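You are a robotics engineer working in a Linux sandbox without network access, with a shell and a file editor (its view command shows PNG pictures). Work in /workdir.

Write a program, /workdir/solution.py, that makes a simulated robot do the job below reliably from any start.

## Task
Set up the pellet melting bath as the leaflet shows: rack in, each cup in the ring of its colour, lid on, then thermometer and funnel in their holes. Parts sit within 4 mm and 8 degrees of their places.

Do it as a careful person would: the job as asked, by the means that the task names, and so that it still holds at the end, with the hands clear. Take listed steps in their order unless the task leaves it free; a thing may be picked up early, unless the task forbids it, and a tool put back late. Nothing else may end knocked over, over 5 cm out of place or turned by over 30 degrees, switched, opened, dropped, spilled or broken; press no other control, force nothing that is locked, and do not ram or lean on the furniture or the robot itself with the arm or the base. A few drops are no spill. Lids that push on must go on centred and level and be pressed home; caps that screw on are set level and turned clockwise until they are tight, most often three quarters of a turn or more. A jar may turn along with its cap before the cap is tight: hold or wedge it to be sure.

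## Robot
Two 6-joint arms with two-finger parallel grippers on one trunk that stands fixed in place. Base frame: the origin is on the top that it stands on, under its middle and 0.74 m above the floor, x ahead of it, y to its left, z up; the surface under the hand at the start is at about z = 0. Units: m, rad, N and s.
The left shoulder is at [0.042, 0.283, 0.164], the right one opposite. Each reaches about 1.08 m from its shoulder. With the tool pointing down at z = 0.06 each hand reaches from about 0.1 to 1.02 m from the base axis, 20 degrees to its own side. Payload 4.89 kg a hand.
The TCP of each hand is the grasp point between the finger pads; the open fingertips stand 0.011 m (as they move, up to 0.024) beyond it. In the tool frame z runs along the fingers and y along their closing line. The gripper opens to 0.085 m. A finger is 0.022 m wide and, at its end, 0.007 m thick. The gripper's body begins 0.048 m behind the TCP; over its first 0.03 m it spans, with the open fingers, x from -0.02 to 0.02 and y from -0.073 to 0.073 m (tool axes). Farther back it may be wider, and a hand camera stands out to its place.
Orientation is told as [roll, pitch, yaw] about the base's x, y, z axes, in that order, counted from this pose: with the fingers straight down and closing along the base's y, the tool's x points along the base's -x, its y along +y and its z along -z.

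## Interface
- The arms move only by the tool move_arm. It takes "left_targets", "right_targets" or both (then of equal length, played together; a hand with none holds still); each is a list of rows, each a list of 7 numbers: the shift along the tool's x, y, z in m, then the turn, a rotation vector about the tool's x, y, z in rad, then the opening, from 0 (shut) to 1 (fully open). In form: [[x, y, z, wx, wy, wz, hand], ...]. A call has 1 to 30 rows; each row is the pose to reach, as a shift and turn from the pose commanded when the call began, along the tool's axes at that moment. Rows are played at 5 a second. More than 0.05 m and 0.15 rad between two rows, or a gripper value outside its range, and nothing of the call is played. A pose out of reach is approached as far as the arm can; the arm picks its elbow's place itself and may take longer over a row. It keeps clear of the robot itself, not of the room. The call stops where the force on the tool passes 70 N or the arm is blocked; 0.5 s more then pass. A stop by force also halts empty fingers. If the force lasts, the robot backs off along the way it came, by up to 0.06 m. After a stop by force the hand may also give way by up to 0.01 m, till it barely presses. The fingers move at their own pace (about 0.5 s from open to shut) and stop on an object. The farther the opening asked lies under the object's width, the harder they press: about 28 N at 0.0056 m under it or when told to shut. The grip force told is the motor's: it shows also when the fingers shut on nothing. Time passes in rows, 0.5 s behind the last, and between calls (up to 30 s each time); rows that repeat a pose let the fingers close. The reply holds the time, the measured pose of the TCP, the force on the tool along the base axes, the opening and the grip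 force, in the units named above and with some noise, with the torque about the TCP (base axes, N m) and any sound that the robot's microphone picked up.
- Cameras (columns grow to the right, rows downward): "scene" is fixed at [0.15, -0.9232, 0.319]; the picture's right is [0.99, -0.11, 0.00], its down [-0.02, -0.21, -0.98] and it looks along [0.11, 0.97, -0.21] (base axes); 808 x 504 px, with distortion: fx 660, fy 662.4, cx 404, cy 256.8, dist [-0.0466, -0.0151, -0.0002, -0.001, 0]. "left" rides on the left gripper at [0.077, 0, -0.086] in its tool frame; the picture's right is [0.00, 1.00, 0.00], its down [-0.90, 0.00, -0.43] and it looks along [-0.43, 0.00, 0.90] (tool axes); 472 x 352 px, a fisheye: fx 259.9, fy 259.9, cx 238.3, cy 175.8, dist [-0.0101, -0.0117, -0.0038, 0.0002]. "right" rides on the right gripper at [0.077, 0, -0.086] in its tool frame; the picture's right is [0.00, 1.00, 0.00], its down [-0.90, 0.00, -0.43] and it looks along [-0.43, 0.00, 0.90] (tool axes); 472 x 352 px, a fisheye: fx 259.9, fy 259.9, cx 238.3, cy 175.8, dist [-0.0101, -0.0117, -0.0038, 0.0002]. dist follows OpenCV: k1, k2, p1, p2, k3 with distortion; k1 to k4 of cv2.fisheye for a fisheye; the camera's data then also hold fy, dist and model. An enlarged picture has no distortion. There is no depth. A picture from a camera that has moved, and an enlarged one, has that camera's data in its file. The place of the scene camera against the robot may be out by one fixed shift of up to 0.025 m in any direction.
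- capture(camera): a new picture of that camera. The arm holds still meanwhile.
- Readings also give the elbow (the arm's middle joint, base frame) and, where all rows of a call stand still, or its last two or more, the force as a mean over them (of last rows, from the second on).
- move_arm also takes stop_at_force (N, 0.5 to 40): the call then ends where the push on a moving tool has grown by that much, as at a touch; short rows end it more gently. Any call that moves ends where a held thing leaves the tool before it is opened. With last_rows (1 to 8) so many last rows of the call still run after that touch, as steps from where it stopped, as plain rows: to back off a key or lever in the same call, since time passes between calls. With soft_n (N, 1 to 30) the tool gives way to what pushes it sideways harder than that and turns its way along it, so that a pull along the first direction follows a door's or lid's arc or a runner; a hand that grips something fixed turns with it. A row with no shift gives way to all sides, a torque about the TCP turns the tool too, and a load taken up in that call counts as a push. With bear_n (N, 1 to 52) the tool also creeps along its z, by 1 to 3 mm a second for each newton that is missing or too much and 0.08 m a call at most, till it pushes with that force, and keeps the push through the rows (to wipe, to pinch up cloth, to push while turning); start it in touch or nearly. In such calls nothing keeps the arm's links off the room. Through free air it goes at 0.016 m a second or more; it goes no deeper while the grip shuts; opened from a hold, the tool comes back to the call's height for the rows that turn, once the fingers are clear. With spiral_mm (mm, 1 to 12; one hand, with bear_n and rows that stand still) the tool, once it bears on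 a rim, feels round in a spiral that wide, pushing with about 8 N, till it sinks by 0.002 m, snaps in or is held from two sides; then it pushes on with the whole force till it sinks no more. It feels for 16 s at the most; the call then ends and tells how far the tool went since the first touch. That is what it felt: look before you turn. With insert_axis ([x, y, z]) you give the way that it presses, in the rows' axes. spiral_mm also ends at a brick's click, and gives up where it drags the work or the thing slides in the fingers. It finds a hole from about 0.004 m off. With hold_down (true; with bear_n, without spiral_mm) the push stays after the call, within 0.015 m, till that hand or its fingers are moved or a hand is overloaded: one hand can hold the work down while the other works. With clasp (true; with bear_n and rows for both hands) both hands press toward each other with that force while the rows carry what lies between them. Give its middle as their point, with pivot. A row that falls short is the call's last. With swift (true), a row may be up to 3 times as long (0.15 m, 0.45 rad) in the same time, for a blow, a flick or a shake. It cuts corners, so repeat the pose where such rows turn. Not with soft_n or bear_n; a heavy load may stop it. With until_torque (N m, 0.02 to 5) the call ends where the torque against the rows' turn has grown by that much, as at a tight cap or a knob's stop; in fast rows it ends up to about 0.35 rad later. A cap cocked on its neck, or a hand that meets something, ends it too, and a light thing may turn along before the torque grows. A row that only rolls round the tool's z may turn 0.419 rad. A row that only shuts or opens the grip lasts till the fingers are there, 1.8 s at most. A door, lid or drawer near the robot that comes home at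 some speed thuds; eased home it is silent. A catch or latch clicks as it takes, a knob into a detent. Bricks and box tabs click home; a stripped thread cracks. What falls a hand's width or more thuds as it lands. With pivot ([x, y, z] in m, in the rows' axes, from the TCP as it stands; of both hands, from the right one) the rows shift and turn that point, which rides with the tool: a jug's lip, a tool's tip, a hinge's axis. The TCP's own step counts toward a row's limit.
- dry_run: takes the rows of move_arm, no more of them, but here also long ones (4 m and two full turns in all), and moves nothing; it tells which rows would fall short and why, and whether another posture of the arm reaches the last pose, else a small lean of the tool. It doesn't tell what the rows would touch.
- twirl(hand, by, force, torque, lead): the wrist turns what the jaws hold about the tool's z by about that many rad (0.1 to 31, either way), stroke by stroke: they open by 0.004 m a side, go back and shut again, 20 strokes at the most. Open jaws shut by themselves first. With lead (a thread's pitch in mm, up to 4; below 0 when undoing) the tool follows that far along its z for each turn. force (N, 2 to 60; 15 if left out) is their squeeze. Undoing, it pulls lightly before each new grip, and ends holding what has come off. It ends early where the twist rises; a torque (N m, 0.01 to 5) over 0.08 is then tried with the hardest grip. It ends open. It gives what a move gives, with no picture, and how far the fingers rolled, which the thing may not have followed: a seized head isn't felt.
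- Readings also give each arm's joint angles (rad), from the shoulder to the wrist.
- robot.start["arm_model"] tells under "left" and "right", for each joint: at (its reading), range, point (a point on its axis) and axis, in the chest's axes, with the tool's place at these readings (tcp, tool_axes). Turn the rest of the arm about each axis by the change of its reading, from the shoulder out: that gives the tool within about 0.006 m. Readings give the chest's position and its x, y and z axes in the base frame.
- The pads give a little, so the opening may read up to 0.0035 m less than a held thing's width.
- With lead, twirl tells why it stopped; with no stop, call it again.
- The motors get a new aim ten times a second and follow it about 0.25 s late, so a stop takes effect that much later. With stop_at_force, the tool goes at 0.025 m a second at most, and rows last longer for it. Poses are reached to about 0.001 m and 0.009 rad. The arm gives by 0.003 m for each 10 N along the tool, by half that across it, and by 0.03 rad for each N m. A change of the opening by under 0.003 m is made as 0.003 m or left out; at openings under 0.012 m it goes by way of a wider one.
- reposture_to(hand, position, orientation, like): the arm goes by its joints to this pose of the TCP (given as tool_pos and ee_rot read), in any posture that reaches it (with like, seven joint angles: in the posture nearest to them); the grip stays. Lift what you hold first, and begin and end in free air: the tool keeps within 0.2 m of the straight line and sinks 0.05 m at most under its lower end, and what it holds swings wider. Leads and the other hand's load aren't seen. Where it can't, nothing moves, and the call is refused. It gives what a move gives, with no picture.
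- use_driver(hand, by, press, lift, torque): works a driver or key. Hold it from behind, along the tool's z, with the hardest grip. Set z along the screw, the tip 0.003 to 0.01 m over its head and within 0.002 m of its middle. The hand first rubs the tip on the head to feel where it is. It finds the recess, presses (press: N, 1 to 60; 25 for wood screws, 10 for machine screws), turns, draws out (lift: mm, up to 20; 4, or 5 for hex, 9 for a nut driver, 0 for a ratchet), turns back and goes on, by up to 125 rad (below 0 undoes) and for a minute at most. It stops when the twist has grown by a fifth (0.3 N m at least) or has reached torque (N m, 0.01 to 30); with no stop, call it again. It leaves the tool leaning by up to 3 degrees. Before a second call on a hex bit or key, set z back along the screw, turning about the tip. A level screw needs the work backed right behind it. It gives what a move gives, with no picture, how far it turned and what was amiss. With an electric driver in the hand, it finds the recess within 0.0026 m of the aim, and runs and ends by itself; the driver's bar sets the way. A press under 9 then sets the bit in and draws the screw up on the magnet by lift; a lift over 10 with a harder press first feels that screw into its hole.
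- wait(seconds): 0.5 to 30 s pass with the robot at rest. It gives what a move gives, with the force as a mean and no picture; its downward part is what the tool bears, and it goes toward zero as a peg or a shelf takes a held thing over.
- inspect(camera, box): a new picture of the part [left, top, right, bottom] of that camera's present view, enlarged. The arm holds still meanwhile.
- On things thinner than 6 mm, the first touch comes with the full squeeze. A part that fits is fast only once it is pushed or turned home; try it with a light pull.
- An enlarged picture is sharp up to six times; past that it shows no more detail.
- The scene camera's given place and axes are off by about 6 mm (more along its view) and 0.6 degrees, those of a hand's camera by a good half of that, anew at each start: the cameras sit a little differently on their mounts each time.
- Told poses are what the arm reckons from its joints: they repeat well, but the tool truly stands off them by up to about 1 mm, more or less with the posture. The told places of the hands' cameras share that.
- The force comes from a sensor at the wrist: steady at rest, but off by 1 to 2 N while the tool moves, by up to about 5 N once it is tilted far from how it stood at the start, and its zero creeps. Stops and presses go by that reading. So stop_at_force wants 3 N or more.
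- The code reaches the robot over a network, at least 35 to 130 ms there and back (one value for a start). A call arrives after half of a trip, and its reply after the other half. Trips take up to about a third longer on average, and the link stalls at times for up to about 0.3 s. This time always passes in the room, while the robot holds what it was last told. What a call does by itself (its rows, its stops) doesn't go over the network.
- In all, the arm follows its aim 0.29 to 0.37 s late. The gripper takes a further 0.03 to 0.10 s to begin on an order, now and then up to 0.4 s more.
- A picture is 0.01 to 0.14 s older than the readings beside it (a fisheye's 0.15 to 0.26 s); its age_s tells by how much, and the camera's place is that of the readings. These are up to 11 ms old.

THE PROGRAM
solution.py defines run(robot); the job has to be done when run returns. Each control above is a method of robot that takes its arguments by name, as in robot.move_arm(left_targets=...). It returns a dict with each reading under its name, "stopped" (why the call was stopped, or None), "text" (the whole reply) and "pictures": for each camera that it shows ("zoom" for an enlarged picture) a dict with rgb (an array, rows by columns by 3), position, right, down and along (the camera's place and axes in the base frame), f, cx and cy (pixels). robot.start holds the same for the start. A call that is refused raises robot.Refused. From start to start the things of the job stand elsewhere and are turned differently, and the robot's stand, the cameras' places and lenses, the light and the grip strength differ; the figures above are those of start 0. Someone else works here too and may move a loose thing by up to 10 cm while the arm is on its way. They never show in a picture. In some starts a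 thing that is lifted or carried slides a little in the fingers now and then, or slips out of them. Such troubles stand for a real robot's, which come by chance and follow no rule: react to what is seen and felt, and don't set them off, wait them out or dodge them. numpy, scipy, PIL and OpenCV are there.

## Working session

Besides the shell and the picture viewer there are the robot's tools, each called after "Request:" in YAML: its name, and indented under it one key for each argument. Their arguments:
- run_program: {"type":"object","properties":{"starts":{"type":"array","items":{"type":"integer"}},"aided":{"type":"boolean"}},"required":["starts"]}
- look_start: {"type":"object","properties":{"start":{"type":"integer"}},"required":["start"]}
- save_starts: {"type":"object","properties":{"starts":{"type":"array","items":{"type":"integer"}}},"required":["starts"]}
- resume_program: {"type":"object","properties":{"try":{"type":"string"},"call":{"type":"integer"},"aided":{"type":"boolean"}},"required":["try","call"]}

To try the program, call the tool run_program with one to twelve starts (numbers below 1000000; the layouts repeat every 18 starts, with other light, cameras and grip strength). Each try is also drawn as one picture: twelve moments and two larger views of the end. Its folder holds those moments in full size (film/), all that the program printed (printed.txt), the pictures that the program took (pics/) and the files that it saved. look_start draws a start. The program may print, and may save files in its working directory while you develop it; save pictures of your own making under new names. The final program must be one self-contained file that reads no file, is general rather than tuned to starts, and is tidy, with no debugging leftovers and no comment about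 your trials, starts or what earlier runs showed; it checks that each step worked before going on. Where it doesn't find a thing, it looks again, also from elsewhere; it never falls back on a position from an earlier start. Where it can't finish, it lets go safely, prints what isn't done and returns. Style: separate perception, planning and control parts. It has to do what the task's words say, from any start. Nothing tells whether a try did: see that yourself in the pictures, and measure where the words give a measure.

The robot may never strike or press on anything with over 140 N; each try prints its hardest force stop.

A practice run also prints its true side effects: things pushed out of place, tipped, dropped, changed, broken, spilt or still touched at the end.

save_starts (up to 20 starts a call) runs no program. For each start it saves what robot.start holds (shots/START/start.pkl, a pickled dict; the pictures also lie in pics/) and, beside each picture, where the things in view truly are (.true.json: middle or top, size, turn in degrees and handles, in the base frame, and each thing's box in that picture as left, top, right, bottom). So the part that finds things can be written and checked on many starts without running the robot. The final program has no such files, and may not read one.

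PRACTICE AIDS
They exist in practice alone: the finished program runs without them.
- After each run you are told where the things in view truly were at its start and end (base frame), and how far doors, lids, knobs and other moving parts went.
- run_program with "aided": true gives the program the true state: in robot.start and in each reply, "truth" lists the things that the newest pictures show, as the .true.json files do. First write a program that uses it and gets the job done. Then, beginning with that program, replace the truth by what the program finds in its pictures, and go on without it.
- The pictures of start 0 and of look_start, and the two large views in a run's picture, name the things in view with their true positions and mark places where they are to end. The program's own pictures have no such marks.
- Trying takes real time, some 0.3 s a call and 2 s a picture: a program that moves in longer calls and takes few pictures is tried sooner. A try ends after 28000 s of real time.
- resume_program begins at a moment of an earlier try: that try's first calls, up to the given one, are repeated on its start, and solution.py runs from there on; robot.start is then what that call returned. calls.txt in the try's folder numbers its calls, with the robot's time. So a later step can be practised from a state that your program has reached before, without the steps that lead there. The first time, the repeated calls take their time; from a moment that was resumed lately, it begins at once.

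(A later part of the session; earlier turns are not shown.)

```bash
cd /workdir; cat src/40_control.py dev/debug.py dev/lib.py dev/show.py dev/sub.py build.py
```

```text
# ======================================================================================
# Control
# ======================================================================================

class Rig:
    """The two arms, their grippers and their cameras."""

    def __init__(self, robot):
        self.robot, self.readings = robot, robot.start
        self.arms = {hand: ArmModel(robot.start["arm_model"][hand], robot.start["chest position"]) for hand in HANDS}
        self.cameras = {hand: Camera(robot.start["pictures"][hand]) for hand in HANDS}
        self.openings = {hand: FULL_OPENING for hand in HANDS}

    def tool(self, hand):
        return pose_of(self.readings[f"{hand}_tool_pos"], tool_axes(*self.readings[f"{hand}_ee_rot"]))

    def joints(self, hand):
        return np.delete(self.readings[f"{hand}_joint angles"], 2)

    def width(self, hand):
        return self.readings[f"{hand}_gripper_width"]

    def is_at(self, hand, pose, shift, angle):
        gap = pose_gap(self.tool(hand), pose, np.zeros(3))
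        return np.linalg.norm(gap[:3]) < shift and np.linalg.norm(gap[3:]) < angle

    def play(self, hand, poses, **options):
        """One call through the given poses; returns why it stopped early, if it did."""
        back, opening = inverse(self.tool(hand)), min(self.openings[hand] / FULL_OPENING, 1.0)
        rows = [np.r_[(back @ pose)[:3, 3], turn_vector((back @ pose)[:3, :3]), opening].tolist() for pose in poses]
        try:
            self.readings = self.robot.move_arm(**{f"{hand}_targets": rows}, **options)
        except self.robot.Refused as refusal:
            raise Setback(f"a move was refused: {refusal}") from None
        return self.readings["stopped"]

    def follow(self, hand, path, step=0.035):
        """Go along a path, easing in and out, by at most step metres a row."""
        poses = [self.tool(hand), *path]
        gaps = [pose_gap(a, b, np.zeros(3)) for a, b in zip(poses, poses[1:])]
        efforts = np.cumsum([0] + [max(np.linalg.norm(gap[:3]) / step, np.linalg.norm(gap[3:]) / 0.11, 1e-6)
                                   for gap in gaps])
        ends = np.linspace(0, efforts[-1], int(efforts[-1] / 22) + 2)
        for first, last in zip(ends, ends[1:]):
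            rows = np.arange(1, int(last - first) + 5)
            speeds = np.minimum(np.minimum(rows, rows[::-1]), 3.5)
            places = np.interp(first + (last - first) * np.cumsum(speeds) / speeds.sum(), efforts, range(len(poses)))
            cells = np.minimum(places.astype(int), len(path) - 1)
            leg = [blend(poses[i], poses[i + 1], place - i) for i, place in zip(cells, places)]
            stopped = self.play(hand, leg + leg[-1:] * 2)
            if stopped or not self.is_at(hand, leg[-1], 6 * MM, 3 * DEG):
                raise Setback(f"the {hand} arm didn't get through: {stopped or 'it fell short'}")

    def feel(self, hand, target, force, step):
        """Go straight toward a pose until the hand meets something; returns why it stopped, if it did."""
        poses = straight(self.tool(hand), target, step)
        for leg in np.array_split(poses, len(poses) // 30 + 1):
            stopped = self.play(hand, leg, stop_at_force=force)
            if stopped:
                return stopped
        return None

    def press(self, hand, force, rows, **options):
        """Bear straight down with a force for some rows."""
        tool = self.tool(hand)
        return self.play(hand, [tool] * rows, bear_n=force, insert_axis=(-UP @ tool[:3, :3]).tolist(), **options)

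    def set_opening(self, hand, opening):
        self.openings[hand] = float(np.clip(opening, 0, FULL_OPENING))
        self.play(hand, [self.tool(hand)] * 2)

    def grip(self, hand, width):
        self.set_opening(hand, width - 8 * MM)

    def holds(self, hand, width):
        """Is something of about this width between the pads?"""
        return max(width - 6 * MM, 1.2 * MM) < self.width(hand) < width + 3 * MM

    def view(self, hand, picture):
        arms = [solid for side in HANDS for solid in self.arms[side].solids(self.joints(side), side != hand)]
        return View(picture, self.cameras[hand], self.width(hand), Obstacles(arms))

    def wide(self, hand):
        return self.view(hand, self.robot.capture(camera=hand)["pictures"][hand])

    def close(self, hand, points):
        """An enlarged view of some points; a wide one if they fill most of it."""
        box = self.cameras[hand].box_around(self.tool(hand), points)
        return self.view(hand, self.robot.inspect(camera=hand, box=box)["pictures"]["zoom"]) if box else self.wide(hand)


# ---------------------------------------------------------------- development hooks
import pickle as _pickle, time as _time, traceback as _tb
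np.set_printoptions(precision=1, suppress=True, linewidth=200)
_TRUE={'rack':'cup rack','lid':'bath lid','thermometer':'dial thermometer','funnel':'filling funnel','bath':'melting bath','leaflet':'bath leaflet',**{n:n.replace(' cup',' pellet cup') for n in CUPS}}
_MID={'rack':34,'lid':32.5,'thermometer':48.5,'funnel':47,'bath':24,'leaflet':132.5,**{n:30 for n in CUPS}}
class _D: calls=0; truth={}; views=[]; job=None; t0=0; log=[]
def _err(name,pose):
    t=_D.truth.get(_TRUE.get(name))
    if t is None or pose is None: return ''
    d=(apply(pose,(0,0,_MID[name]*MM))-t['centre'])/MM
    s=f"err={d.round(1)} tilt {tilt_of(pose)/DEG:.1f}/{t['tilt']}"
    if not MODELS[name].round: s+=f" dyaw {wrap(yaw_of(pose)-t['yaw']*DEG)/DEG:.1f}"
    return s
_LOG=open('log.txt','w')
def _say(*a): _print(f'[{_D.calls}|{_time.process_time()-_D.t0:.0f}|{_time.time()-_D.w0:.0f}]',*a,file=_LOG,flush=True)
_print=print
def print(*a): _say(*a); _print(*a)
class _Robot:
    def __init__(s,r): s.r=r; s.start=r.start; s.Refused=r.Refused; s.note(r.start)
    def note(s,rep):
        t=rep.get('truth') or []
        if isinstance(t,dict): t=t.get('things',[])
        for x in t:
            o=_D.truth.get(x['name']); held=_D.job and _D.job.transfer and _TRUE[_D.job.transfer.name]==x['name']
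            if o and x['name'] in _TRUE.values() and not held and np.linalg.norm(np.subtract(o['centre'],x['centre']))>0.003: _say('   TRUTH MOVED',x['name'],o['centre'],o['tilt'],'->',x['centre'],x['tilt'])
            _D.truth[x['name']]=x
    def __getattr__(s,k):
        def f(**kw):
            rep=getattr(s.r,k)(**kw); _D.calls+=1; s.note(rep)
            if k=='move_arm':
                h='left' if 'left_targets' in kw else 'right'; o={a:b for a,b in kw.items() if 'targets' not in a and a!='insert_axis'}
                _D.log.append(f"{_D.calls} {h} rows={len(kw[h+'_targets'])} g={kw[h+'_targets'][-1][6]*85:.1f} {o} -> {rep[h+'_tool_pos']} {rep[h+'_ee_rot']} w={rep[h+'_gripper_width']} gf={rep[h+'_grasp_force']} F={rep[h+'_contact_force']} {rep.get('stopped')} {rep.get('sound','')}")
                if rep.get('stopped') and ('stop_at_force' not in kw or 'force' not in str(rep['stopped']) and 'touch' not in str(rep['stopped'])): _say('   stopped:',rep['stopped'])
                extra=[x for x in rep if not x.startswith(('left','right','chest')) and x not in('stopped','text','time_s','pictures','truth')]
                if extra: _say('   extra',{x:rep[x] for x in extra})
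            return rep
        return f
def _wrap(cls,name,after=None,before=None):
    old=getattr(cls,name)
    def new(self,*a,**k):
        if before: before(self,*a,**k)
        r=old(self,*a,**k)
        if after: after(self,r,*a,**k)
        return r
    setattr(cls,name,new)
def _view(s,r,picture,camera,opening,arms):
    j=_D.job; hand=[h for h in HANDS if j.rig.cameras[h] is camera][0]; s.call=_D.calls
    f=_tb.extract_stack(limit=8); why=[x.name for x in f if x.name not in('new','_view','view','wide','close','look_at','<genexpr>','step','do')][-2:]
    _D.views.append(dict(call=_D.calls,hand=hand,pic={k:v for k,v in picture.items() if k!='rgb'},opening=opening,arms=list(zip(arms.poses,arms.halves,arms.corners,arms.walls)),why=why,tool=j.rig.tool(hand),truth=dict(_D.truth),poses=dict(j.scene.poses),seated=set(j.scene.seated),held=j.held,name=j.transfer and j.transfer.name))
_wrap(View,'__init__',_view)
def _track(s,r,name,views): _say(' track',name,r,'%.2f'%(agreement(MODELS[name],s.poses[name],views,s.obstacles(name)) or 0),_err(name,s.poses[name]))
_wrap(Scene,'track',_track)
def _held(s,r,name,tool,held,views):
    if r is None: return _say(' held',name,'NOT FOUND')
    g=pose_gap(held,r,MODELS[name].mark); _say(' held',name,'%.2f'%agreement(MODELS[name],tool@r,views,s.obstacles(name)),'change',g[:3]/MM,g[3:]/DEG,_err(name,tool@r))
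_wrap(Scene,'track_held',_held)
_wrap(Scene,'is_gone',lambda s,r,name,views:r and _say(' gone',name,_err(name,s.poses[name])))
_wrap(Search,'part',lambda s,r,name,*a:_say(' search',name,[round(float(x.score),2) for x in r[:4]],_err(name,r[0].pose) if r else ''))
_wrap(Job,'study',lambda s,r,name:_say(' study',name,r,_err(name,s.scene.poses[name])))
_wrap(Job,'find_part',lambda s,r,name,search:_say(' found',name,name in s.scene.poses and s.scene.poses[name][:3,3]/MM,_err(name,s.scene.poses.get(name))))
_wrap(Job,'calibrate_cameras',lambda s,r,views:_say(' calibrated',[s.rig.cameras[h].mount[:3,3]/MM for h in HANDS],_err('bath',s.scene.poses['bath']),'leaflet',_err('leaflet',s.scene.poses['leaflet'])))
_wrap(Planner,'next_transfer',lambda s,t,name,goal:_say('PLAN',name,t.hand,'final' if t.final else f'stage {t.target[:3,3]/MM}',f'w={t.grasp.width/MM:.0f} lean={t.grasp.lean/DEG:.0f} open={t.pick.opening/MM:.0f} cost={t.cost:.2f} ({t.pick.cost:.2f},{t.place.cost:.2f})'))
_wrap(Job,'lower',lambda s,r,*a:_say(' lower: %.1f mm left'%(r/MM),s.rig.readings[s.transfer.hand+'_contact_force'],bool(s.rig.readings['stopped'])))
_wrap(Rig,'press',lambda s,r,hand,*a,**k:_say(' press',a,k,r))
_wrap(Scene,'judge',lambda s,r,name:s.goal(name) is not None and misplacement(MODELS[name],s.poses[name],s.goal(name))[0]<0.02 and _say(' judge',name,r,np.array(misplacement(MODELS[name],s.poses[name],s.goal(name)))/(MM,DEG)))
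def _state(j):
    st=dict(poses=j.scene.poses,seated=j.scene.seated,cams={h:(c.mount,c.grey,{k:v for k,v in c.lens.items() if k!='rgb'}) for h,c in j.rig.cameras.items()},openings=j.rig.openings,hand=j.hand,sure=j.sure,calibrated=j.calibrated,arms={h:a.__dict__ for h,a in j.planner.arms.items()})
    if j.held is None: _pickle.dump(st,open(f'state{_D.calls}.p','wb'))
_wrap(Job,'step',before=_state)
_run=run
def run(robot):
    _D.t0=_time.process_time(); _D.w0=_time.time(); _say(_time.ctime()); r=_Robot(robot)
    try:
        if RESUME:
            st=_pickle.loads(RESUME[1]); _D.calls=RESUME[0]
            j=_D.job=Job.__new__(Job); r.start=dict(r.start,arm_model=RESUME[2],pictures={h:dict(st['cams'][h][2],rgb=np.zeros((352,472,3))) for h in HANDS},**{'chest position':[0,0,.1641]}); Job.__init__(j,r)
            j.scene.poses.update(st['poses']); j.scene.seated|=st['seated']; j.rig.openings=st['openings']; j.hand=st['hand']; j.sure=st['sure']; j.calibrated=st['calibrated']
            for h in HANDS: j.rig.cameras[h].mount,j.rig.cameras[h].grey=st['cams'][h][:2]; j.planner.arms[h].__dict__.update(st['arms'][h])
        else: j=_D.job=Job(r)
        j.do()
    except SystemExit: pass
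    finally:
        _say('END',_D.job.rig.readings['time_s'])
        _pickle.dump(dict(views=_D.views,cams={h:(c.mount,c.grey) for h,c in _D.job.rig.cameras.items()}),open('views.p','wb')); open('moves.txt','w').write('\n'.join(_D.log))
import sys,glob,pickle,time,os,json
sys.path.insert(0,'/workdir/dev')
from pk import load,bgr
from mont import montage
for _f in sorted(glob.glob('/workdir/src/*.py')): exec(compile(open(_f).read(),_f,'exec'))
np.set_printoptions(precision=2,suppress=True,linewidth=200)
TRUE={'rack':'cup rack','lid':'bath lid','thermometer':'dial thermometer','funnel':'filling funnel','bath':'melting bath','leaflet':'bath leaflet',**{n:n.replace(' cup',' pellet cup') for n in CUPS}}
MID={'rack':34,'lid':32.5,'thermometer':48.5,'funnel':47,'bath':24,'leaflet':132.5,**{n:30 for n in CUPS}}
def draw(model,pose,view,k=1,im=None,col=(255,0,255),others=()):
    if im is None: im=cv2.resize(bgr(view.picture),None,fx=k,fy=k,interpolation=cv2.INTER_CUBIC)
    o=visible_outline(model,pose,view,others)
    for u,v in view.project(o.points):
        if 0<u<2000 and 0<v<2000: cv2.circle(im,(int(round((u+.5)*k-.5)),int(round((v+.5)*k-.5))),1 if k>1 or not view.fisheye else 0,col,-1)
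    return im
def err(name,pose,T):
    t=T.get(TRUE[name])
    if t is None: return 'no truth'
    d=(apply(pose,(0,0,MID[name]*MM))-t['centre'])/MM
    s=f"d={d.round(1)} tilt {tilt_of(pose)/DEG:.1f}/{t['tilt']}"
    if not MODELS[name].round: s+=f" dyaw {wrap(yaw_of(pose)-t['yaw']*DEG)/DEG:.1f}"
    return s
_st=pickle.load(open('/workdir/shots/0/start.pkl','rb')); ARMS={h:ArmModel(_st['arm_model'][h],_st['chest position']) for h in HANDS}
class Run:
    def __init__(s,d):
        s.d=d if d.startswith('runs') else glob.glob(f'/workdir/runs/{d}*')[0]; D=pickle.load(open(s.d+'/views.p','rb')); s.recs={r['call']:r for r in D['views']}
        s.cams={h:Camera(None) for h in HANDS}
        for h in HANDS: s.cams[h].mount,s.cams[h].grey=D['cams'][h]
        s.files=sorted([f for f in glob.glob(s.d+'/pics/*.png') if not os.path.basename(f).startswith('000_')],key=lambda f:int(os.path.basename(f).split('_')[0]))
        s.file={c:f for c,f in zip(sorted(s.recs),s.files)}
    def view(s,c):
        r=s.recs[c]; v=View(dict(r['pic'],rgb=cv2.imread(s.file[c])[:,:,::-1]),s.cams[r['hand']],r['opening'],r.get('arms') and Obstacles([Solid(*x) for x in r['arms']]) or Obstacles(ARMS[r['hand']].solids(ARMS[r['hand']].solve(r['tool']),False)) ); v.rec=r; v.call=c; return v
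    def scene(s,c):
        sc=Scene(); sc.poses=dict(s.recs[c]['poses']); sc.seated=set(s.recs[c]['seated']); return sc
    def true_pose(s,c,n,like=None):
        t=s.recs[c]['truth'][TRUE[n]]; ax=like[:3,:3] if like is not None and t['tilt']>1 else turn(t['yaw']*DEG*UP)
        return pose_of(np.array(t['centre'])-ax@(0,0,MID[n]*MM),ax)
def label(im,t): cv2.putText(im,str(t),(4,16),0,.5,(0,0,0),3); cv2.putText(im,str(t),(4,16),0,.5,(0,255,255),1); return im
exec(open('/workdir/dev/lib.py').read())
R=Run(sys.argv[1]); ims=[]
for a in sys.argv[3:]:
    c,*n=a.split(':'); v=R.view(int(c)); im=bgr(v.picture).copy()
    for k in n:
        k=[m for m in MODELS if m.startswith(k)][0]; im=draw(MODELS[k],v.rec['poses'][k],v,1,im,others=R.scene(v.call).obstacles(k))
    ims.append(label(im,c))
montage(ims,int(sys.argv[2]),'/workdir/dev/m.png')
def sub(p,*pairs):
    s=open(p).read()
    for a,b in zip(pairs[::2],pairs[1::2]):
        assert a in s,(p,a)
        s=s.replace(a,b)
    open(p,'w').write(s)
def between(p,a,b,new):
    s=open(p).read(); i=s.index(a); j=s.index(b,i+1) if b else len(s)
    open(p,'w').write(s[:i]+new+s[j:])
"""build.py [final] [resume RUN CALL] [-x extra.py] [-s STEPS]"""
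import sys,glob,pickle
a=sys.argv[1:]
s=''.join(open(f).read() for f in sorted(glob.glob('/workdir/src/*.py')))
if 'final' not in a:
    r=None
    if 'resume' in a:
        i=a.index('resume'); r=(int(a[i+2]),open(f'/workdir/runs/{a[i+1]}/state{a[i+2]}.p','rb').read(),pickle.load(open('/workdir/shots/0/start.pkl','rb'))['arm_model'])
    s+=f'\nRESUME={r!r}\n'+open('/workdir/dev/debug.py').read()
    if '-x' in a: s+=open(a[a.index('-x')+1]).read()
    if '-s' in a: s+=f'\nMOST_STEPS={a[a.index("-s")+1]}\n'
open('/workdir/solution.py','w').write(s); compile(s,'solution.py','exec'); print(len(s.splitlines()),'lines')
```

```bash
cd /workdir; cat src/14_robot.py src/20_view.py
```

```text
FULL_OPENING = 0.085
CAMERA_IN_TOOL = pose_of((0.077, 0, -0.086), np.array([[0, 1, 0], [-0.902, 0, -0.432], [-0.432, 0, 0.902]]).T)


def fingertip_depth(opening):
    """How far the fingertips stand beyond the TCP."""
    return np.sqrt(0.0575 ** 2 - (opening / 2 - 0.0057) ** 2) - 0.033


def lofted(near, far, step):
    """Points on a body between two rectangles, each given as (x0, x1, y0, y1, z) in millimetres."""
    near, far = np.array(near, float), np.array(far, float)
    sizes = near[1] - near[0], max(near[3] - near[2], far[3] - far[2]), abs(far[4] - near[4])
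    shares = np.stack(np.meshgrid(*[np.linspace(0, 1, 2 + int(size / step)) for size in sizes]), -1).reshape(-1, 3)
    a, b, c = shares[(np.abs(shares - 0.5) > 0.499).any(1)].T
    x0, x1, y0, y1, z = (near + c[:, None] * (far - near)).T
    return np.stack([x0 + a * (x1 - x0), y0 + b * (y1 - y0), z], 1) * MM


def finger_pieces(opening):
    """The fingers, their links and the palm, as convex sets of points in the tool frame."""
    face, tip = opening / 2 / MM, fingertip_depth(opening) / MM
    finger = [
        lofted((-11, 11, face, face + 7.5, tip), (-11, 11, face, face + 13.5, tip - 7), 5),
        lofted((-11, 11, face, face + 13.5, tip - 7), (-11, 11, face, face + 14, tip - 38), 7),
        lofted((-14, 14, face + 1, face + 16, tip - 38), (-19.5, 19.5, face, face + 32, tip - 53), 10),
        lofted((-19.5, 19.5, face, face + 32, tip - 53), (-19.5, 19.5, 5, 70, -88), 13)]
    palm = lofted((-20, 20, -22, 22, -48), (-30, 30, -42, 42, -95), 15)
    return finger + [piece * (1, -1, 1) for piece in finger] + [palm]


HAND_BODY = np.vstack([
    skin_of([rod(39, -145, -95)]),
    lofted((-57, -33, -17, 17, -80), (-57, -33, -17, 17, -126), 15),
    lofted((62, 92, -16, 16, -81), (66, 99, -16, 16, -121), 12),
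    lofted((38, 66, -8, 8, -100), (38, 66, -8, 8, -128), 15)])


@cache
def hand_skin(opening):
    return np.vstack([HAND_BODY, *finger_pieces(opening)])


def capsule(a, b, radius):
    """A solid round the line from a to b that reaches radius past both."""
    length = np.linalg.norm(b - a)
    return Solid(pose_of((a + b) / 2, turn(swing(UP, unit(b - a)))),
                 np.array([radius, radius, length / 2 + radius]), radius, 0)


# The trunk between the arms: its foot, its bracket and the mast that leans back from it.
TRUNK = [rod(48, 0, 70), block((-10, 0, 85), (75, 30, 20)), capsule(at(10, 0, 100), at(-220, 0, 800), 30 * MM)]


class ArmModel:
    """Kinematics of one arm in its elbow-up posture. Joint vectors hold the six joints that move."""

    UPPER, FORE, OFFSET, WRIST, TOOL = 0.425, 0.392, 0.134, 0.100, 0.242

    def __init__(self, model, chest):
        self.base = np.add(model["point"][0], chest)
        self.side = np.sign(model["axis"][0][2])
        self.limits = np.delete(model["range"], 2, 0) + (0.06, -0.06)

    def frames(self, q):
        """The normal of the arm's plane, elbow, forearm's end, wrist link's direction, tool pose."""
        out = heading(self.side * q[0])
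        normal = np.array([-out[1], out[0], 0])
        upper, fore, link, ahead = (np.sin(a) * out + np.cos(a) * UP for a in (
            q[1], q[1] + q[2], q[1] + q[2] - q[3] + np.pi / 2, q[1] + q[2] - q[3] + np.pi))
        elbow = self.base + self.UPPER * upper
        end = elbow + self.FORE * fore
        z = np.sin(q[4]) * ahead + np.cos(q[4]) * self.side * normal
        x = -link * np.cos(q[5]) - self.side * np.cross(z, link) * np.sin(q[5])
        tcp = end + self.side * self.OFFSET * normal + self.WRIST * link + self.TOOL * z
        return self.side * normal, elbow, end, link, pose_of(tcp, np.stack([x, np.cross(z, x), z], 1))

    def tool(self, q):
        return self.frames(q)[-1]

    def solve(self, pose):
        """The joints for a tool pose, or None where it is out of reach or near a singular posture."""
        x, z = pose[:3, 0], pose[:3, 2]
        wrist = pose[:3, 3] - self.TOOL * z - self.base
        distance = np.hypot(*wrist[:2])
        if distance < self.OFFSET + 0.035:
            return None
        bearing = np.arctan2(wrist[1], wrist[0]) - self.side * np.arcsin(self.OFFSET / distance)
        out = heading(bearing)
        normal = np.array([-out[1], out[0], 0])
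        q5 = np.arccos(np.clip(self.side * z @ normal, -1, 1))
        link = unit(np.cross(z, normal))
        ahead, height = (wrist - self.WRIST * link) @ out, (wrist - self.WRIST * link)[2]
        cosine = (ahead ** 2 + height ** 2 - self.UPPER ** 2 - self.FORE ** 2) / (2 * self.UPPER * self.FORE)
        if abs(cosine) > 0.96 or np.sin(q5) < 0.35:
            return None
        q3 = np.arccos(cosine)
        q2 = np.arctan2(ahead, height) - np.arctan2(self.FORE * np.sin(q3), self.UPPER + self.FORE * cosine)
        q4 = q2 + q3 + wrap(np.pi / 2 - np.arctan2(link @ out, link[2]))
        q6 = np.arctan2(-self.side * x @ np.cross(z, link), -x @ link)
        q = np.array([self.side * bearing, q2, q3, q4, q5, q6])
        return q if np.all((q > self.limits[:, 0]) & (q < self.limits[:, 1])) else None

    @staticmethod
    def strain(q):
        """How awkward a posture is: turned far across to the other side, or with the wrist wound up."""
        return 0.6 * max(0.0, q[0] - 0.7) + 0.6 * abs(np.cos(q[4])) ** 2 + 0.03 * q[5] ** 2

    def links(self, q):
        """The links as (end, end, radius), from the shoulder's housing to the wrist."""
        side, elbow, end, link, tool = self.frames(q)
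        offset, z = self.OFFSET * side, tool[:3, 2]
        wrist = end + offset + self.WRIST * link
        return [(self.base, self.base + 0.15 * side, 0.062), (self.base + offset, elbow + offset, 0.052),
                (elbow + 0.15 * side, elbow, 0.062), (elbow, end, 0.042), (end - 0.02 * side, end + offset, 0.042),
                (end + offset - 0.02 * link, wrist, 0.042), (wrist - 0.02 * z, wrist + 0.07 * z, 0.042)]

    def stand(self):
        x, y = self.base[:2] / MM
        return [rod(77, 0, 50, x, y), rod(63, 0, 230, x, y)]

    def solids(self, q, with_hand=True):
        hand = [block((20, 0, -110), (80, 42, 35)), block((0, 0, -35), (22, 75, 58))] if with_hand else []
        return self.stand() + [capsule(*link) for link in self.links(q)] + placed(hand, self.tool(q))


# ======================================================================================
# Perception
# ======================================================================================

def pixels_of(picture, local):
    """Where points in a camera's own frame show in its picture."""
    if picture.get("model") == "fisheye":
        radius = np.maximum(np.hypot(local[..., 0], local[..., 1]), 1e-9)
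        angle = np.minimum(np.arctan2(radius, local[..., 2]), 1.3)
        scale = angle * np.polyval([*picture["dist"][::-1], 1], angle ** 2) / radius
    else:
        scale = 1 / np.maximum(local[..., 2], 1e-6)
    focal = picture["f"], picture.get("fy", picture["f"])
    return local[..., :2] * scale[..., None] * focal + (picture["cx"], picture["cy"])


class Camera:
    """A hand's camera and what is learnt about it: how it really sits, and its colour cast."""

    def __init__(self, picture):
        self.lens = picture
        self.mount = np.eye(4)
        self.grey = np.full(3, 128.0)

    def box_around(self, tool, points):
        """A square part of the picture that holds the points; None if it would be most of the picture."""
        pixels = pixels_of(self.lens, apply(inverse(tool @ CAMERA_IN_TOOL @ self.mount), points))
        size = np.array(self.lens["rgb"].shape[1::-1])
        low, high = np.clip(pixels.min(0) - 14, 0, size), np.clip(pixels.max(0) + 14, 0, size)
        side = max(*(high - low), size[0] / 6)
        corner = np.clip((low + high - side) / 2, 0, size - side)
        return [int(v) for v in (*corner, *(corner + side))] if side < 0.85 * size[1] else None

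    def balance(self, views):
        """Take the colour of the table, the commonest grey in wide views, as the standard."""
        pixels = np.vstack([cv2.blur(view.picture["rgb"], (5, 5))[view.free > 0] for view in views]).astype(float)
        pixels = pixels[(pixels.max(1) > 35) & (pixels.max(1) < 240)]
        cast = np.ones(3)
        for limit in (0.35, 0.2, 0.12):
            even = pixels / cast
            grey = pixels[np.ptp(even, axis=1) < limit * even.max(1)]
            cast = np.median(grey / grey.mean(1, keepdims=True), 0)
        self.grey = cast * np.percentile(grey.mean(1), 40)


def paint_share(hsv, paint):
    """How well colours match a paint, from 0 to 1."""
    share = 1.0
    for k, (a, b, c, d) in enumerate(PAINTS[paint]):
        x = hsv[..., k]
        share = share * np.clip(np.minimum((x - a) / (b - a), (d - x) / (d - c)), 0, 1)
    return share


class View:
    """One picture, with the means to look up points of the room in it."""

    def __init__(self, picture, camera, opening, arms):
        self.picture, self.camera, self.opening, self.arms = picture, camera, opening, arms
        axes = np.stack([picture[k] for k in ("right", "down", "along")], 1)
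        self.told = pose_of(picture["position"], Rotation.from_matrix(axes).as_matrix())
        self.fisheye = picture.get("model") == "fisheye"
        self.size = picture["rgb"].shape[1::-1]
        self.develop()

    def develop(self):
        """Take out the colour cast; keep colours for edge finding and the paints' shares."""
        raw = cv2.GaussianBlur(self.picture["rgb"].astype(np.float32), (0, 0), 0.7)
        glare = np.clip((raw.min(2, keepdims=True) - 215) / 30, 0, 1)
        rgb = raw / self.camera.grey.astype(np.float32)
        self.rgb = rgb + glare * (rgb.mean(2, keepdims=True) - rgb)
        hsv = cv2.cvtColor(self.rgb, cv2.COLOR_RGB2HSV)
        hsv[..., 0] -= 360 * (hsv[..., 0] > 300)
        hsv[..., 1] *= hsv[..., 2] / (hsv[..., 2] + 0.04)
        self.shares = np.stack([paint_share(hsv, paint) for paint in PAINTS], 2).astype(np.float32)
        self.free = self.clear_of_fingers()

    def clear_of_fingers(self):
        """The pixels that show the room: not the hand itself, the frame's edge or the lens's dark corners."""
        free = np.zeros(self.size[::-1], np.uint8)
        free[1:-1, 1:-1] = 1
        if self.fisheye:
            rows, columns = np.indices(free.shape)
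            free[np.hypot(columns - self.picture["cx"], rows - self.picture["cy"]) > self.picture["f"]] = 0
        tool = self.told @ inverse(CAMERA_IN_TOOL)
        for piece in finger_pieces(self.opening):
            pixels = np.clip(self.project(apply(tool, piece)), -9999, 9999).astype(np.int32)
            cv2.fillConvexPoly(free, cv2.convexHull(pixels), 0)
        return cv2.erode(free, np.ones((5, 5), np.uint8))

    @property
    def pose(self):
        return self.told @ self.camera.mount

    @property
    def eye(self):
        return self.pose[:3, 3]

    def project(self, points):
        return pixels_of(self.picture, apply(inverse(self.pose), points))

    def cells(self, points):
        """Row and column of the pixel that shows each point."""
        pixels = np.clip(np.rint(self.project(points)), 0, np.subtract(self.size, 1)).astype(int)
        return pixels[..., 1], pixels[..., 0]

    def sees(self, points):
        return self.free[self.cells(points)] > 0

    def colours(self, points):
        pixels = self.project(points).astype(np.float32)
        flat = pixels.reshape(-1, pixels.shape[-2], 2)
        found = cv2.remap(self.rgb, flat, None, cv2.INTER_CUBIC, borderMode=cv2.BORDER_REPLICATE)
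        return found.reshape(*pixels.shape[:-1], 3)

    def pixel_size(self, point):
        return float(np.linalg.norm(point - self.eye)) / self.picture["f"]


def colour_step(a, b):
    """How much two colours differ, relative to their brightness; hue counts double."""
    change = a - b
    grey = change.mean(-1, keepdims=True)
    size = np.sqrt(grey[..., 0] ** 2 + 4 * ((change - grey) ** 2).mean(-1))
    return size / (0.25 + 0.375 * (a + b).mean(-1))


def edge_evidence(step, inside, outside, paint):
    """From 0 to 1: is there an edge, and does the right paint end at it?"""
    match = 0.12 + 0.88 * inside * (1 - EXCLUSIVE[paint] * outside)
    return step ** 2 / (step ** 2 + 0.1 ** 2) * match


def seen_outline(model, pose, view):
    """A model's outline in the base frame; outward is square to the edge and to the sight line."""
    local = model.outline(apply(inverse(pose), view.eye))
    points, along = apply(pose, local.points), local.along @ pose[:3, :3].T
    across = unit(np.cross(along, points - view.eye))
    side = np.sign(np.sum(across * (local.outward @ pose[:3, :3].T), 1))
    return Outline(points, along, across * side[:, None], local.paint)


def edge_profiles(view, outline, count, step):
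    """Slope of the colour and evidence of an edge at count steps to both sides of an outline."""
    pixel = view.pixel_size(outline.points.mean(0))
    gap = int(np.clip(round(1.5 * pixel / step), 1, 3))
    offsets = np.arange(-count - 2 * gap, count + 2 * gap + 1) * step
    samples = outline.points[:, None] + offsets[:, None] * outline.outward[:, None]
    colours = sum(view.colours(samples + k * pixel * outline.along[:, None]) for k in (-1.5, 0, 1.5)) / 3
    shares = view.shares[(*view.cells(samples), outline.paint[:, None])]

    def near(values, shift):
        return values[:, 2 * gap + shift:len(offsets) - 2 * gap + shift]

    slope = np.linalg.norm(near(colours, 1) - near(colours, -1), axis=-1)
    inside = np.maximum(near(shares, -gap), near(shares, -2 * gap))
    return slope, edge_evidence(colour_step(near(colours, -gap), near(colours, gap)), inside,
                                near(shares, 2 * gap), outline.paint[:, None])


def find_edges(view, outline, reach):
    """Search across an outline for its edges: how far out each lies, and its evidence."""
    step = max(0.5 * view.pixel_size(outline.points.mean(0)), reach / 16)
    count = max(round(reach / step), 3)
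    slope, evidence = edge_profiles(view, outline, count, step)
    stem = outline.paint == PAINT_INDEX["steel"]
    if stem.any():
        # The shiny stem has streaks, so an edge of it counts only together with the opposite one.
        opposite = subset(outline._replace(points=outline.points - STEM_WIDTH * outline.outward), stem)
        far_slope, far_evidence = edge_profiles(view, opposite, count, step)
        slope[stem], evidence[stem] = np.sqrt(slope[stem] * far_slope), np.sqrt(evidence[stem] * far_evidence)
    evidence[:, [0, -1]] = 0
    evidence[:, 1:-1] *= (slope[:, 1:-1] >= slope[:, :-2]) & (slope[:, 1:-1] > slope[:, 2:])
    places = np.arange(-count, count + 1)
    merit = evidence * (0.5 + 0.5 * slope / (slope.max(1, keepdims=True) + 1e-9))
    best = np.clip(np.argmax(merit * np.exp(-0.7 * (places / count) ** 2), 1), 1, 2 * count - 1)
    rows = np.arange(len(best))
    before, peak, after = (slope[rows, best + k] for k in (-1, 0, 1))
    fraction = np.clip(0.5 * (after - before) / np.maximum(2 * peak - before - after, 1e-9), -0.5, 0.5)
    return (places[best] + fraction) * step, evidence[rows, best]


def visible_outline(model, pose, view, others=None):
    outline = seen_outline(model, pose, view)
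    outline = subset(outline, view.sees(outline.points))
    for obstacles in (others, view.arms):
        if obstacles and len(outline.points):
            outline = subset(outline, ~obstacles.hide(outline.points, view.eye))
    return outline


def lever_rows(outline, about):
    return np.hstack([outline.outward, np.cross(outline.points - about, outline.outward)])


def edge_weights(view, outline, evidence):
    """Neighbouring edges share their errors, so a picture counts as a limited number of them."""
    error = 0.3 * view.pixel_size(outline.points.mean(0)) + 0.1 * MM
    return evidence / error ** 2 * min(1.0, 40 / len(evidence))


def solve_robustly(rows, offsets, weights, scale, prior, pull):
    """Least squares that discounts stray edges; the prior draws the answer toward pull."""
    answer = np.zeros(rows.shape[1])
    for _ in range(4):
        trust = weights / (1 + ((offsets - rows @ answer) / scale) ** 2) ** 2
        answer = np.linalg.solve(rows.T @ (rows * trust[:, None]) + prior,
                                 rows.T @ (trust * offsets) + prior @ pull)
    return answer


def doubt(shift, turn_, axes=np.eye(3)):
    """A prior from the spreads of a pose along and about some axes, in millimetres and degrees."""
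    prior = np.zeros((6, 6))
    for part, spread in ((slice(0, 3), np.multiply(shift, MM)), (slice(3, 6), np.multiply(turn_, DEG))):
        prior[part, part] = axes @ np.diag(np.ones(3) / spread ** 2) @ axes.T
    return prior


def pose_gap(pose, wanted, centre):
    """Shift of a thing's point and turn that take it from pose to wanted."""
    return np.r_[apply(wanted, centre) - apply(pose, centre), turn_vector(wanted[:3, :3] @ pose[:3, :3].T)]


def stepped(pose, step, centre):
    return shifted(turned(pose, step[3:6], apply(pose, centre)), step[:3])


def fit_pose(model, start, views, prior, reach, others=None, expected=None):
    """Lay a model on the pictures' edges, searching ever nearer to its outline."""
    pose, expected = start, start if expected is None else expected
    finest = max(0.8 * MM, 1.5 * min(view.pixel_size(start[:3, 3]) for view in views))
    for reach in np.r_[np.geomspace(max(reach, finest), finest, 7), finest]:
        equations = []
        for view in views:
            outline = visible_outline(model, pose, view, others)
            if len(outline.points) >= 8:
                offsets, evidence = find_edges(view, outline, reach)
                equations.append((lever_rows(outline, apply(pose, model.mark)), offsets,
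                                  edge_weights(view, outline, evidence)))
        if not equations:
            break
        step = solve_robustly(*map(np.concatenate, zip(*equations)), reach, prior,
                              pose_gap(pose, expected, model.mark))
        pose = stepped(pose, step, model.mark)
    return pose


def graininess(view, pose, height, others):
    """From 0 to 1: how much a cup's end at that height looks like pellets. None if the view doesn't tell."""
    centre, outward = apply(pose, height * UP), pose[:3, 2] * (1 if height else -1)
    if (unit(view.eye - centre) @ outward < 0.4 or view.pixel_size(centre) > 1.1 * MM or not view.sees(centre)
            or any(obstacles.hide(centre[None], view.eye)[0] for obstacles in (others, view.arms) if obstacles)):
        return None
    grey = view.colours(apply(pose, grid_of(span(10, 0.7), span(10, 0.7), [height])[:, :, 0])).mean(2)
    bumps = cv2.GaussianBlur(grey, (0, 0), 0.8) - cv2.GaussianBlur(grey, (0, 0), 3)
    return float(np.clip(np.median(np.abs(bumps)) / (0.1 + grey.mean()) / 0.04, 0, 1))


def filling_match(pose, views, others):
    """From 0.5 to 1: pellets should show at a cup's top, and none at its foot."""
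    tops, feet = ([grain for grain in (graininess(view, pose, height, others) for view in views) if grain is not None]
                  for height in (60 * MM, 0))
    return 1 - 0.5 * max(1 - max(tops, default=1), min(feet, default=0))


def agreement(model, pose, views, others=None):
    """From 0 to 1: how much of the model's outline the pictures bear out. None if it isn't in view."""
    total = count = 0
    for view in views:
        outline = visible_outline(model, pose, view, others)
        if len(outline.points) >= 8:
            slack = 0.5 * MM + view.pixel_size(pose[:3, 3])
            offsets, evidence = find_edges(view, outline, 1.5 * slack)
            total += np.sum(evidence * np.exp(-0.5 * (offsets / slack) ** 2))
            count += max(len(offsets), 30)
    return total / count * (filling_match(pose, views, others) if model.filled else 1) if count else None


def calibrate(camera, views, bath):
    """Find how a camera sits on its hand from views of the bath; returns the bath's pose."""
    prior = np.zeros((12, 12))
    prior[:6, :6], prior[6:, 6:] = doubt((20, 20, 1), (0.2, 0.2, 10)), doubt((3, 3, 4), 0.3)
    expected = level_pose((*bath[:2, 3], BOARD_TOP), yaw_of(bath))
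    for reach in np.array([12, 9, 7, 5, 4, 3, 2, 1.5, 1.2, 1.2]) * MM:
        equations = []
        for view in views:
            outline = visible_outline(BATH, bath, view)
            if reach > 3.5 * MM:
                outline = subset(outline, outline.paint == PAINT_INDEX["green"])
            if len(outline.points) >= 8:
                offsets, evidence = find_edges(view, outline, reach)
                moved = lever_rows(outline, view.eye).reshape(-1, 2, 3) @ view.pose[:3, :3]
                equations.append((np.hstack([lever_rows(outline, apply(bath, BATH.mark)), -moved.reshape(-1, 6)]),
                                  offsets, edge_weights(view, outline, evidence)))
        pull = np.r_[pose_gap(bath, expected, BATH.mark), -camera.mount[:3, 3], -turn_vector(camera.mount[:3, :3])]
        step = solve_robustly(*map(np.concatenate, zip(*equations)), reach, prior, pull)
        bath = stepped(bath, step, BATH.mark)
        camera.mount = camera.mount @ pose_of(step[6:9], turn(step[9:]))
    return bath
```

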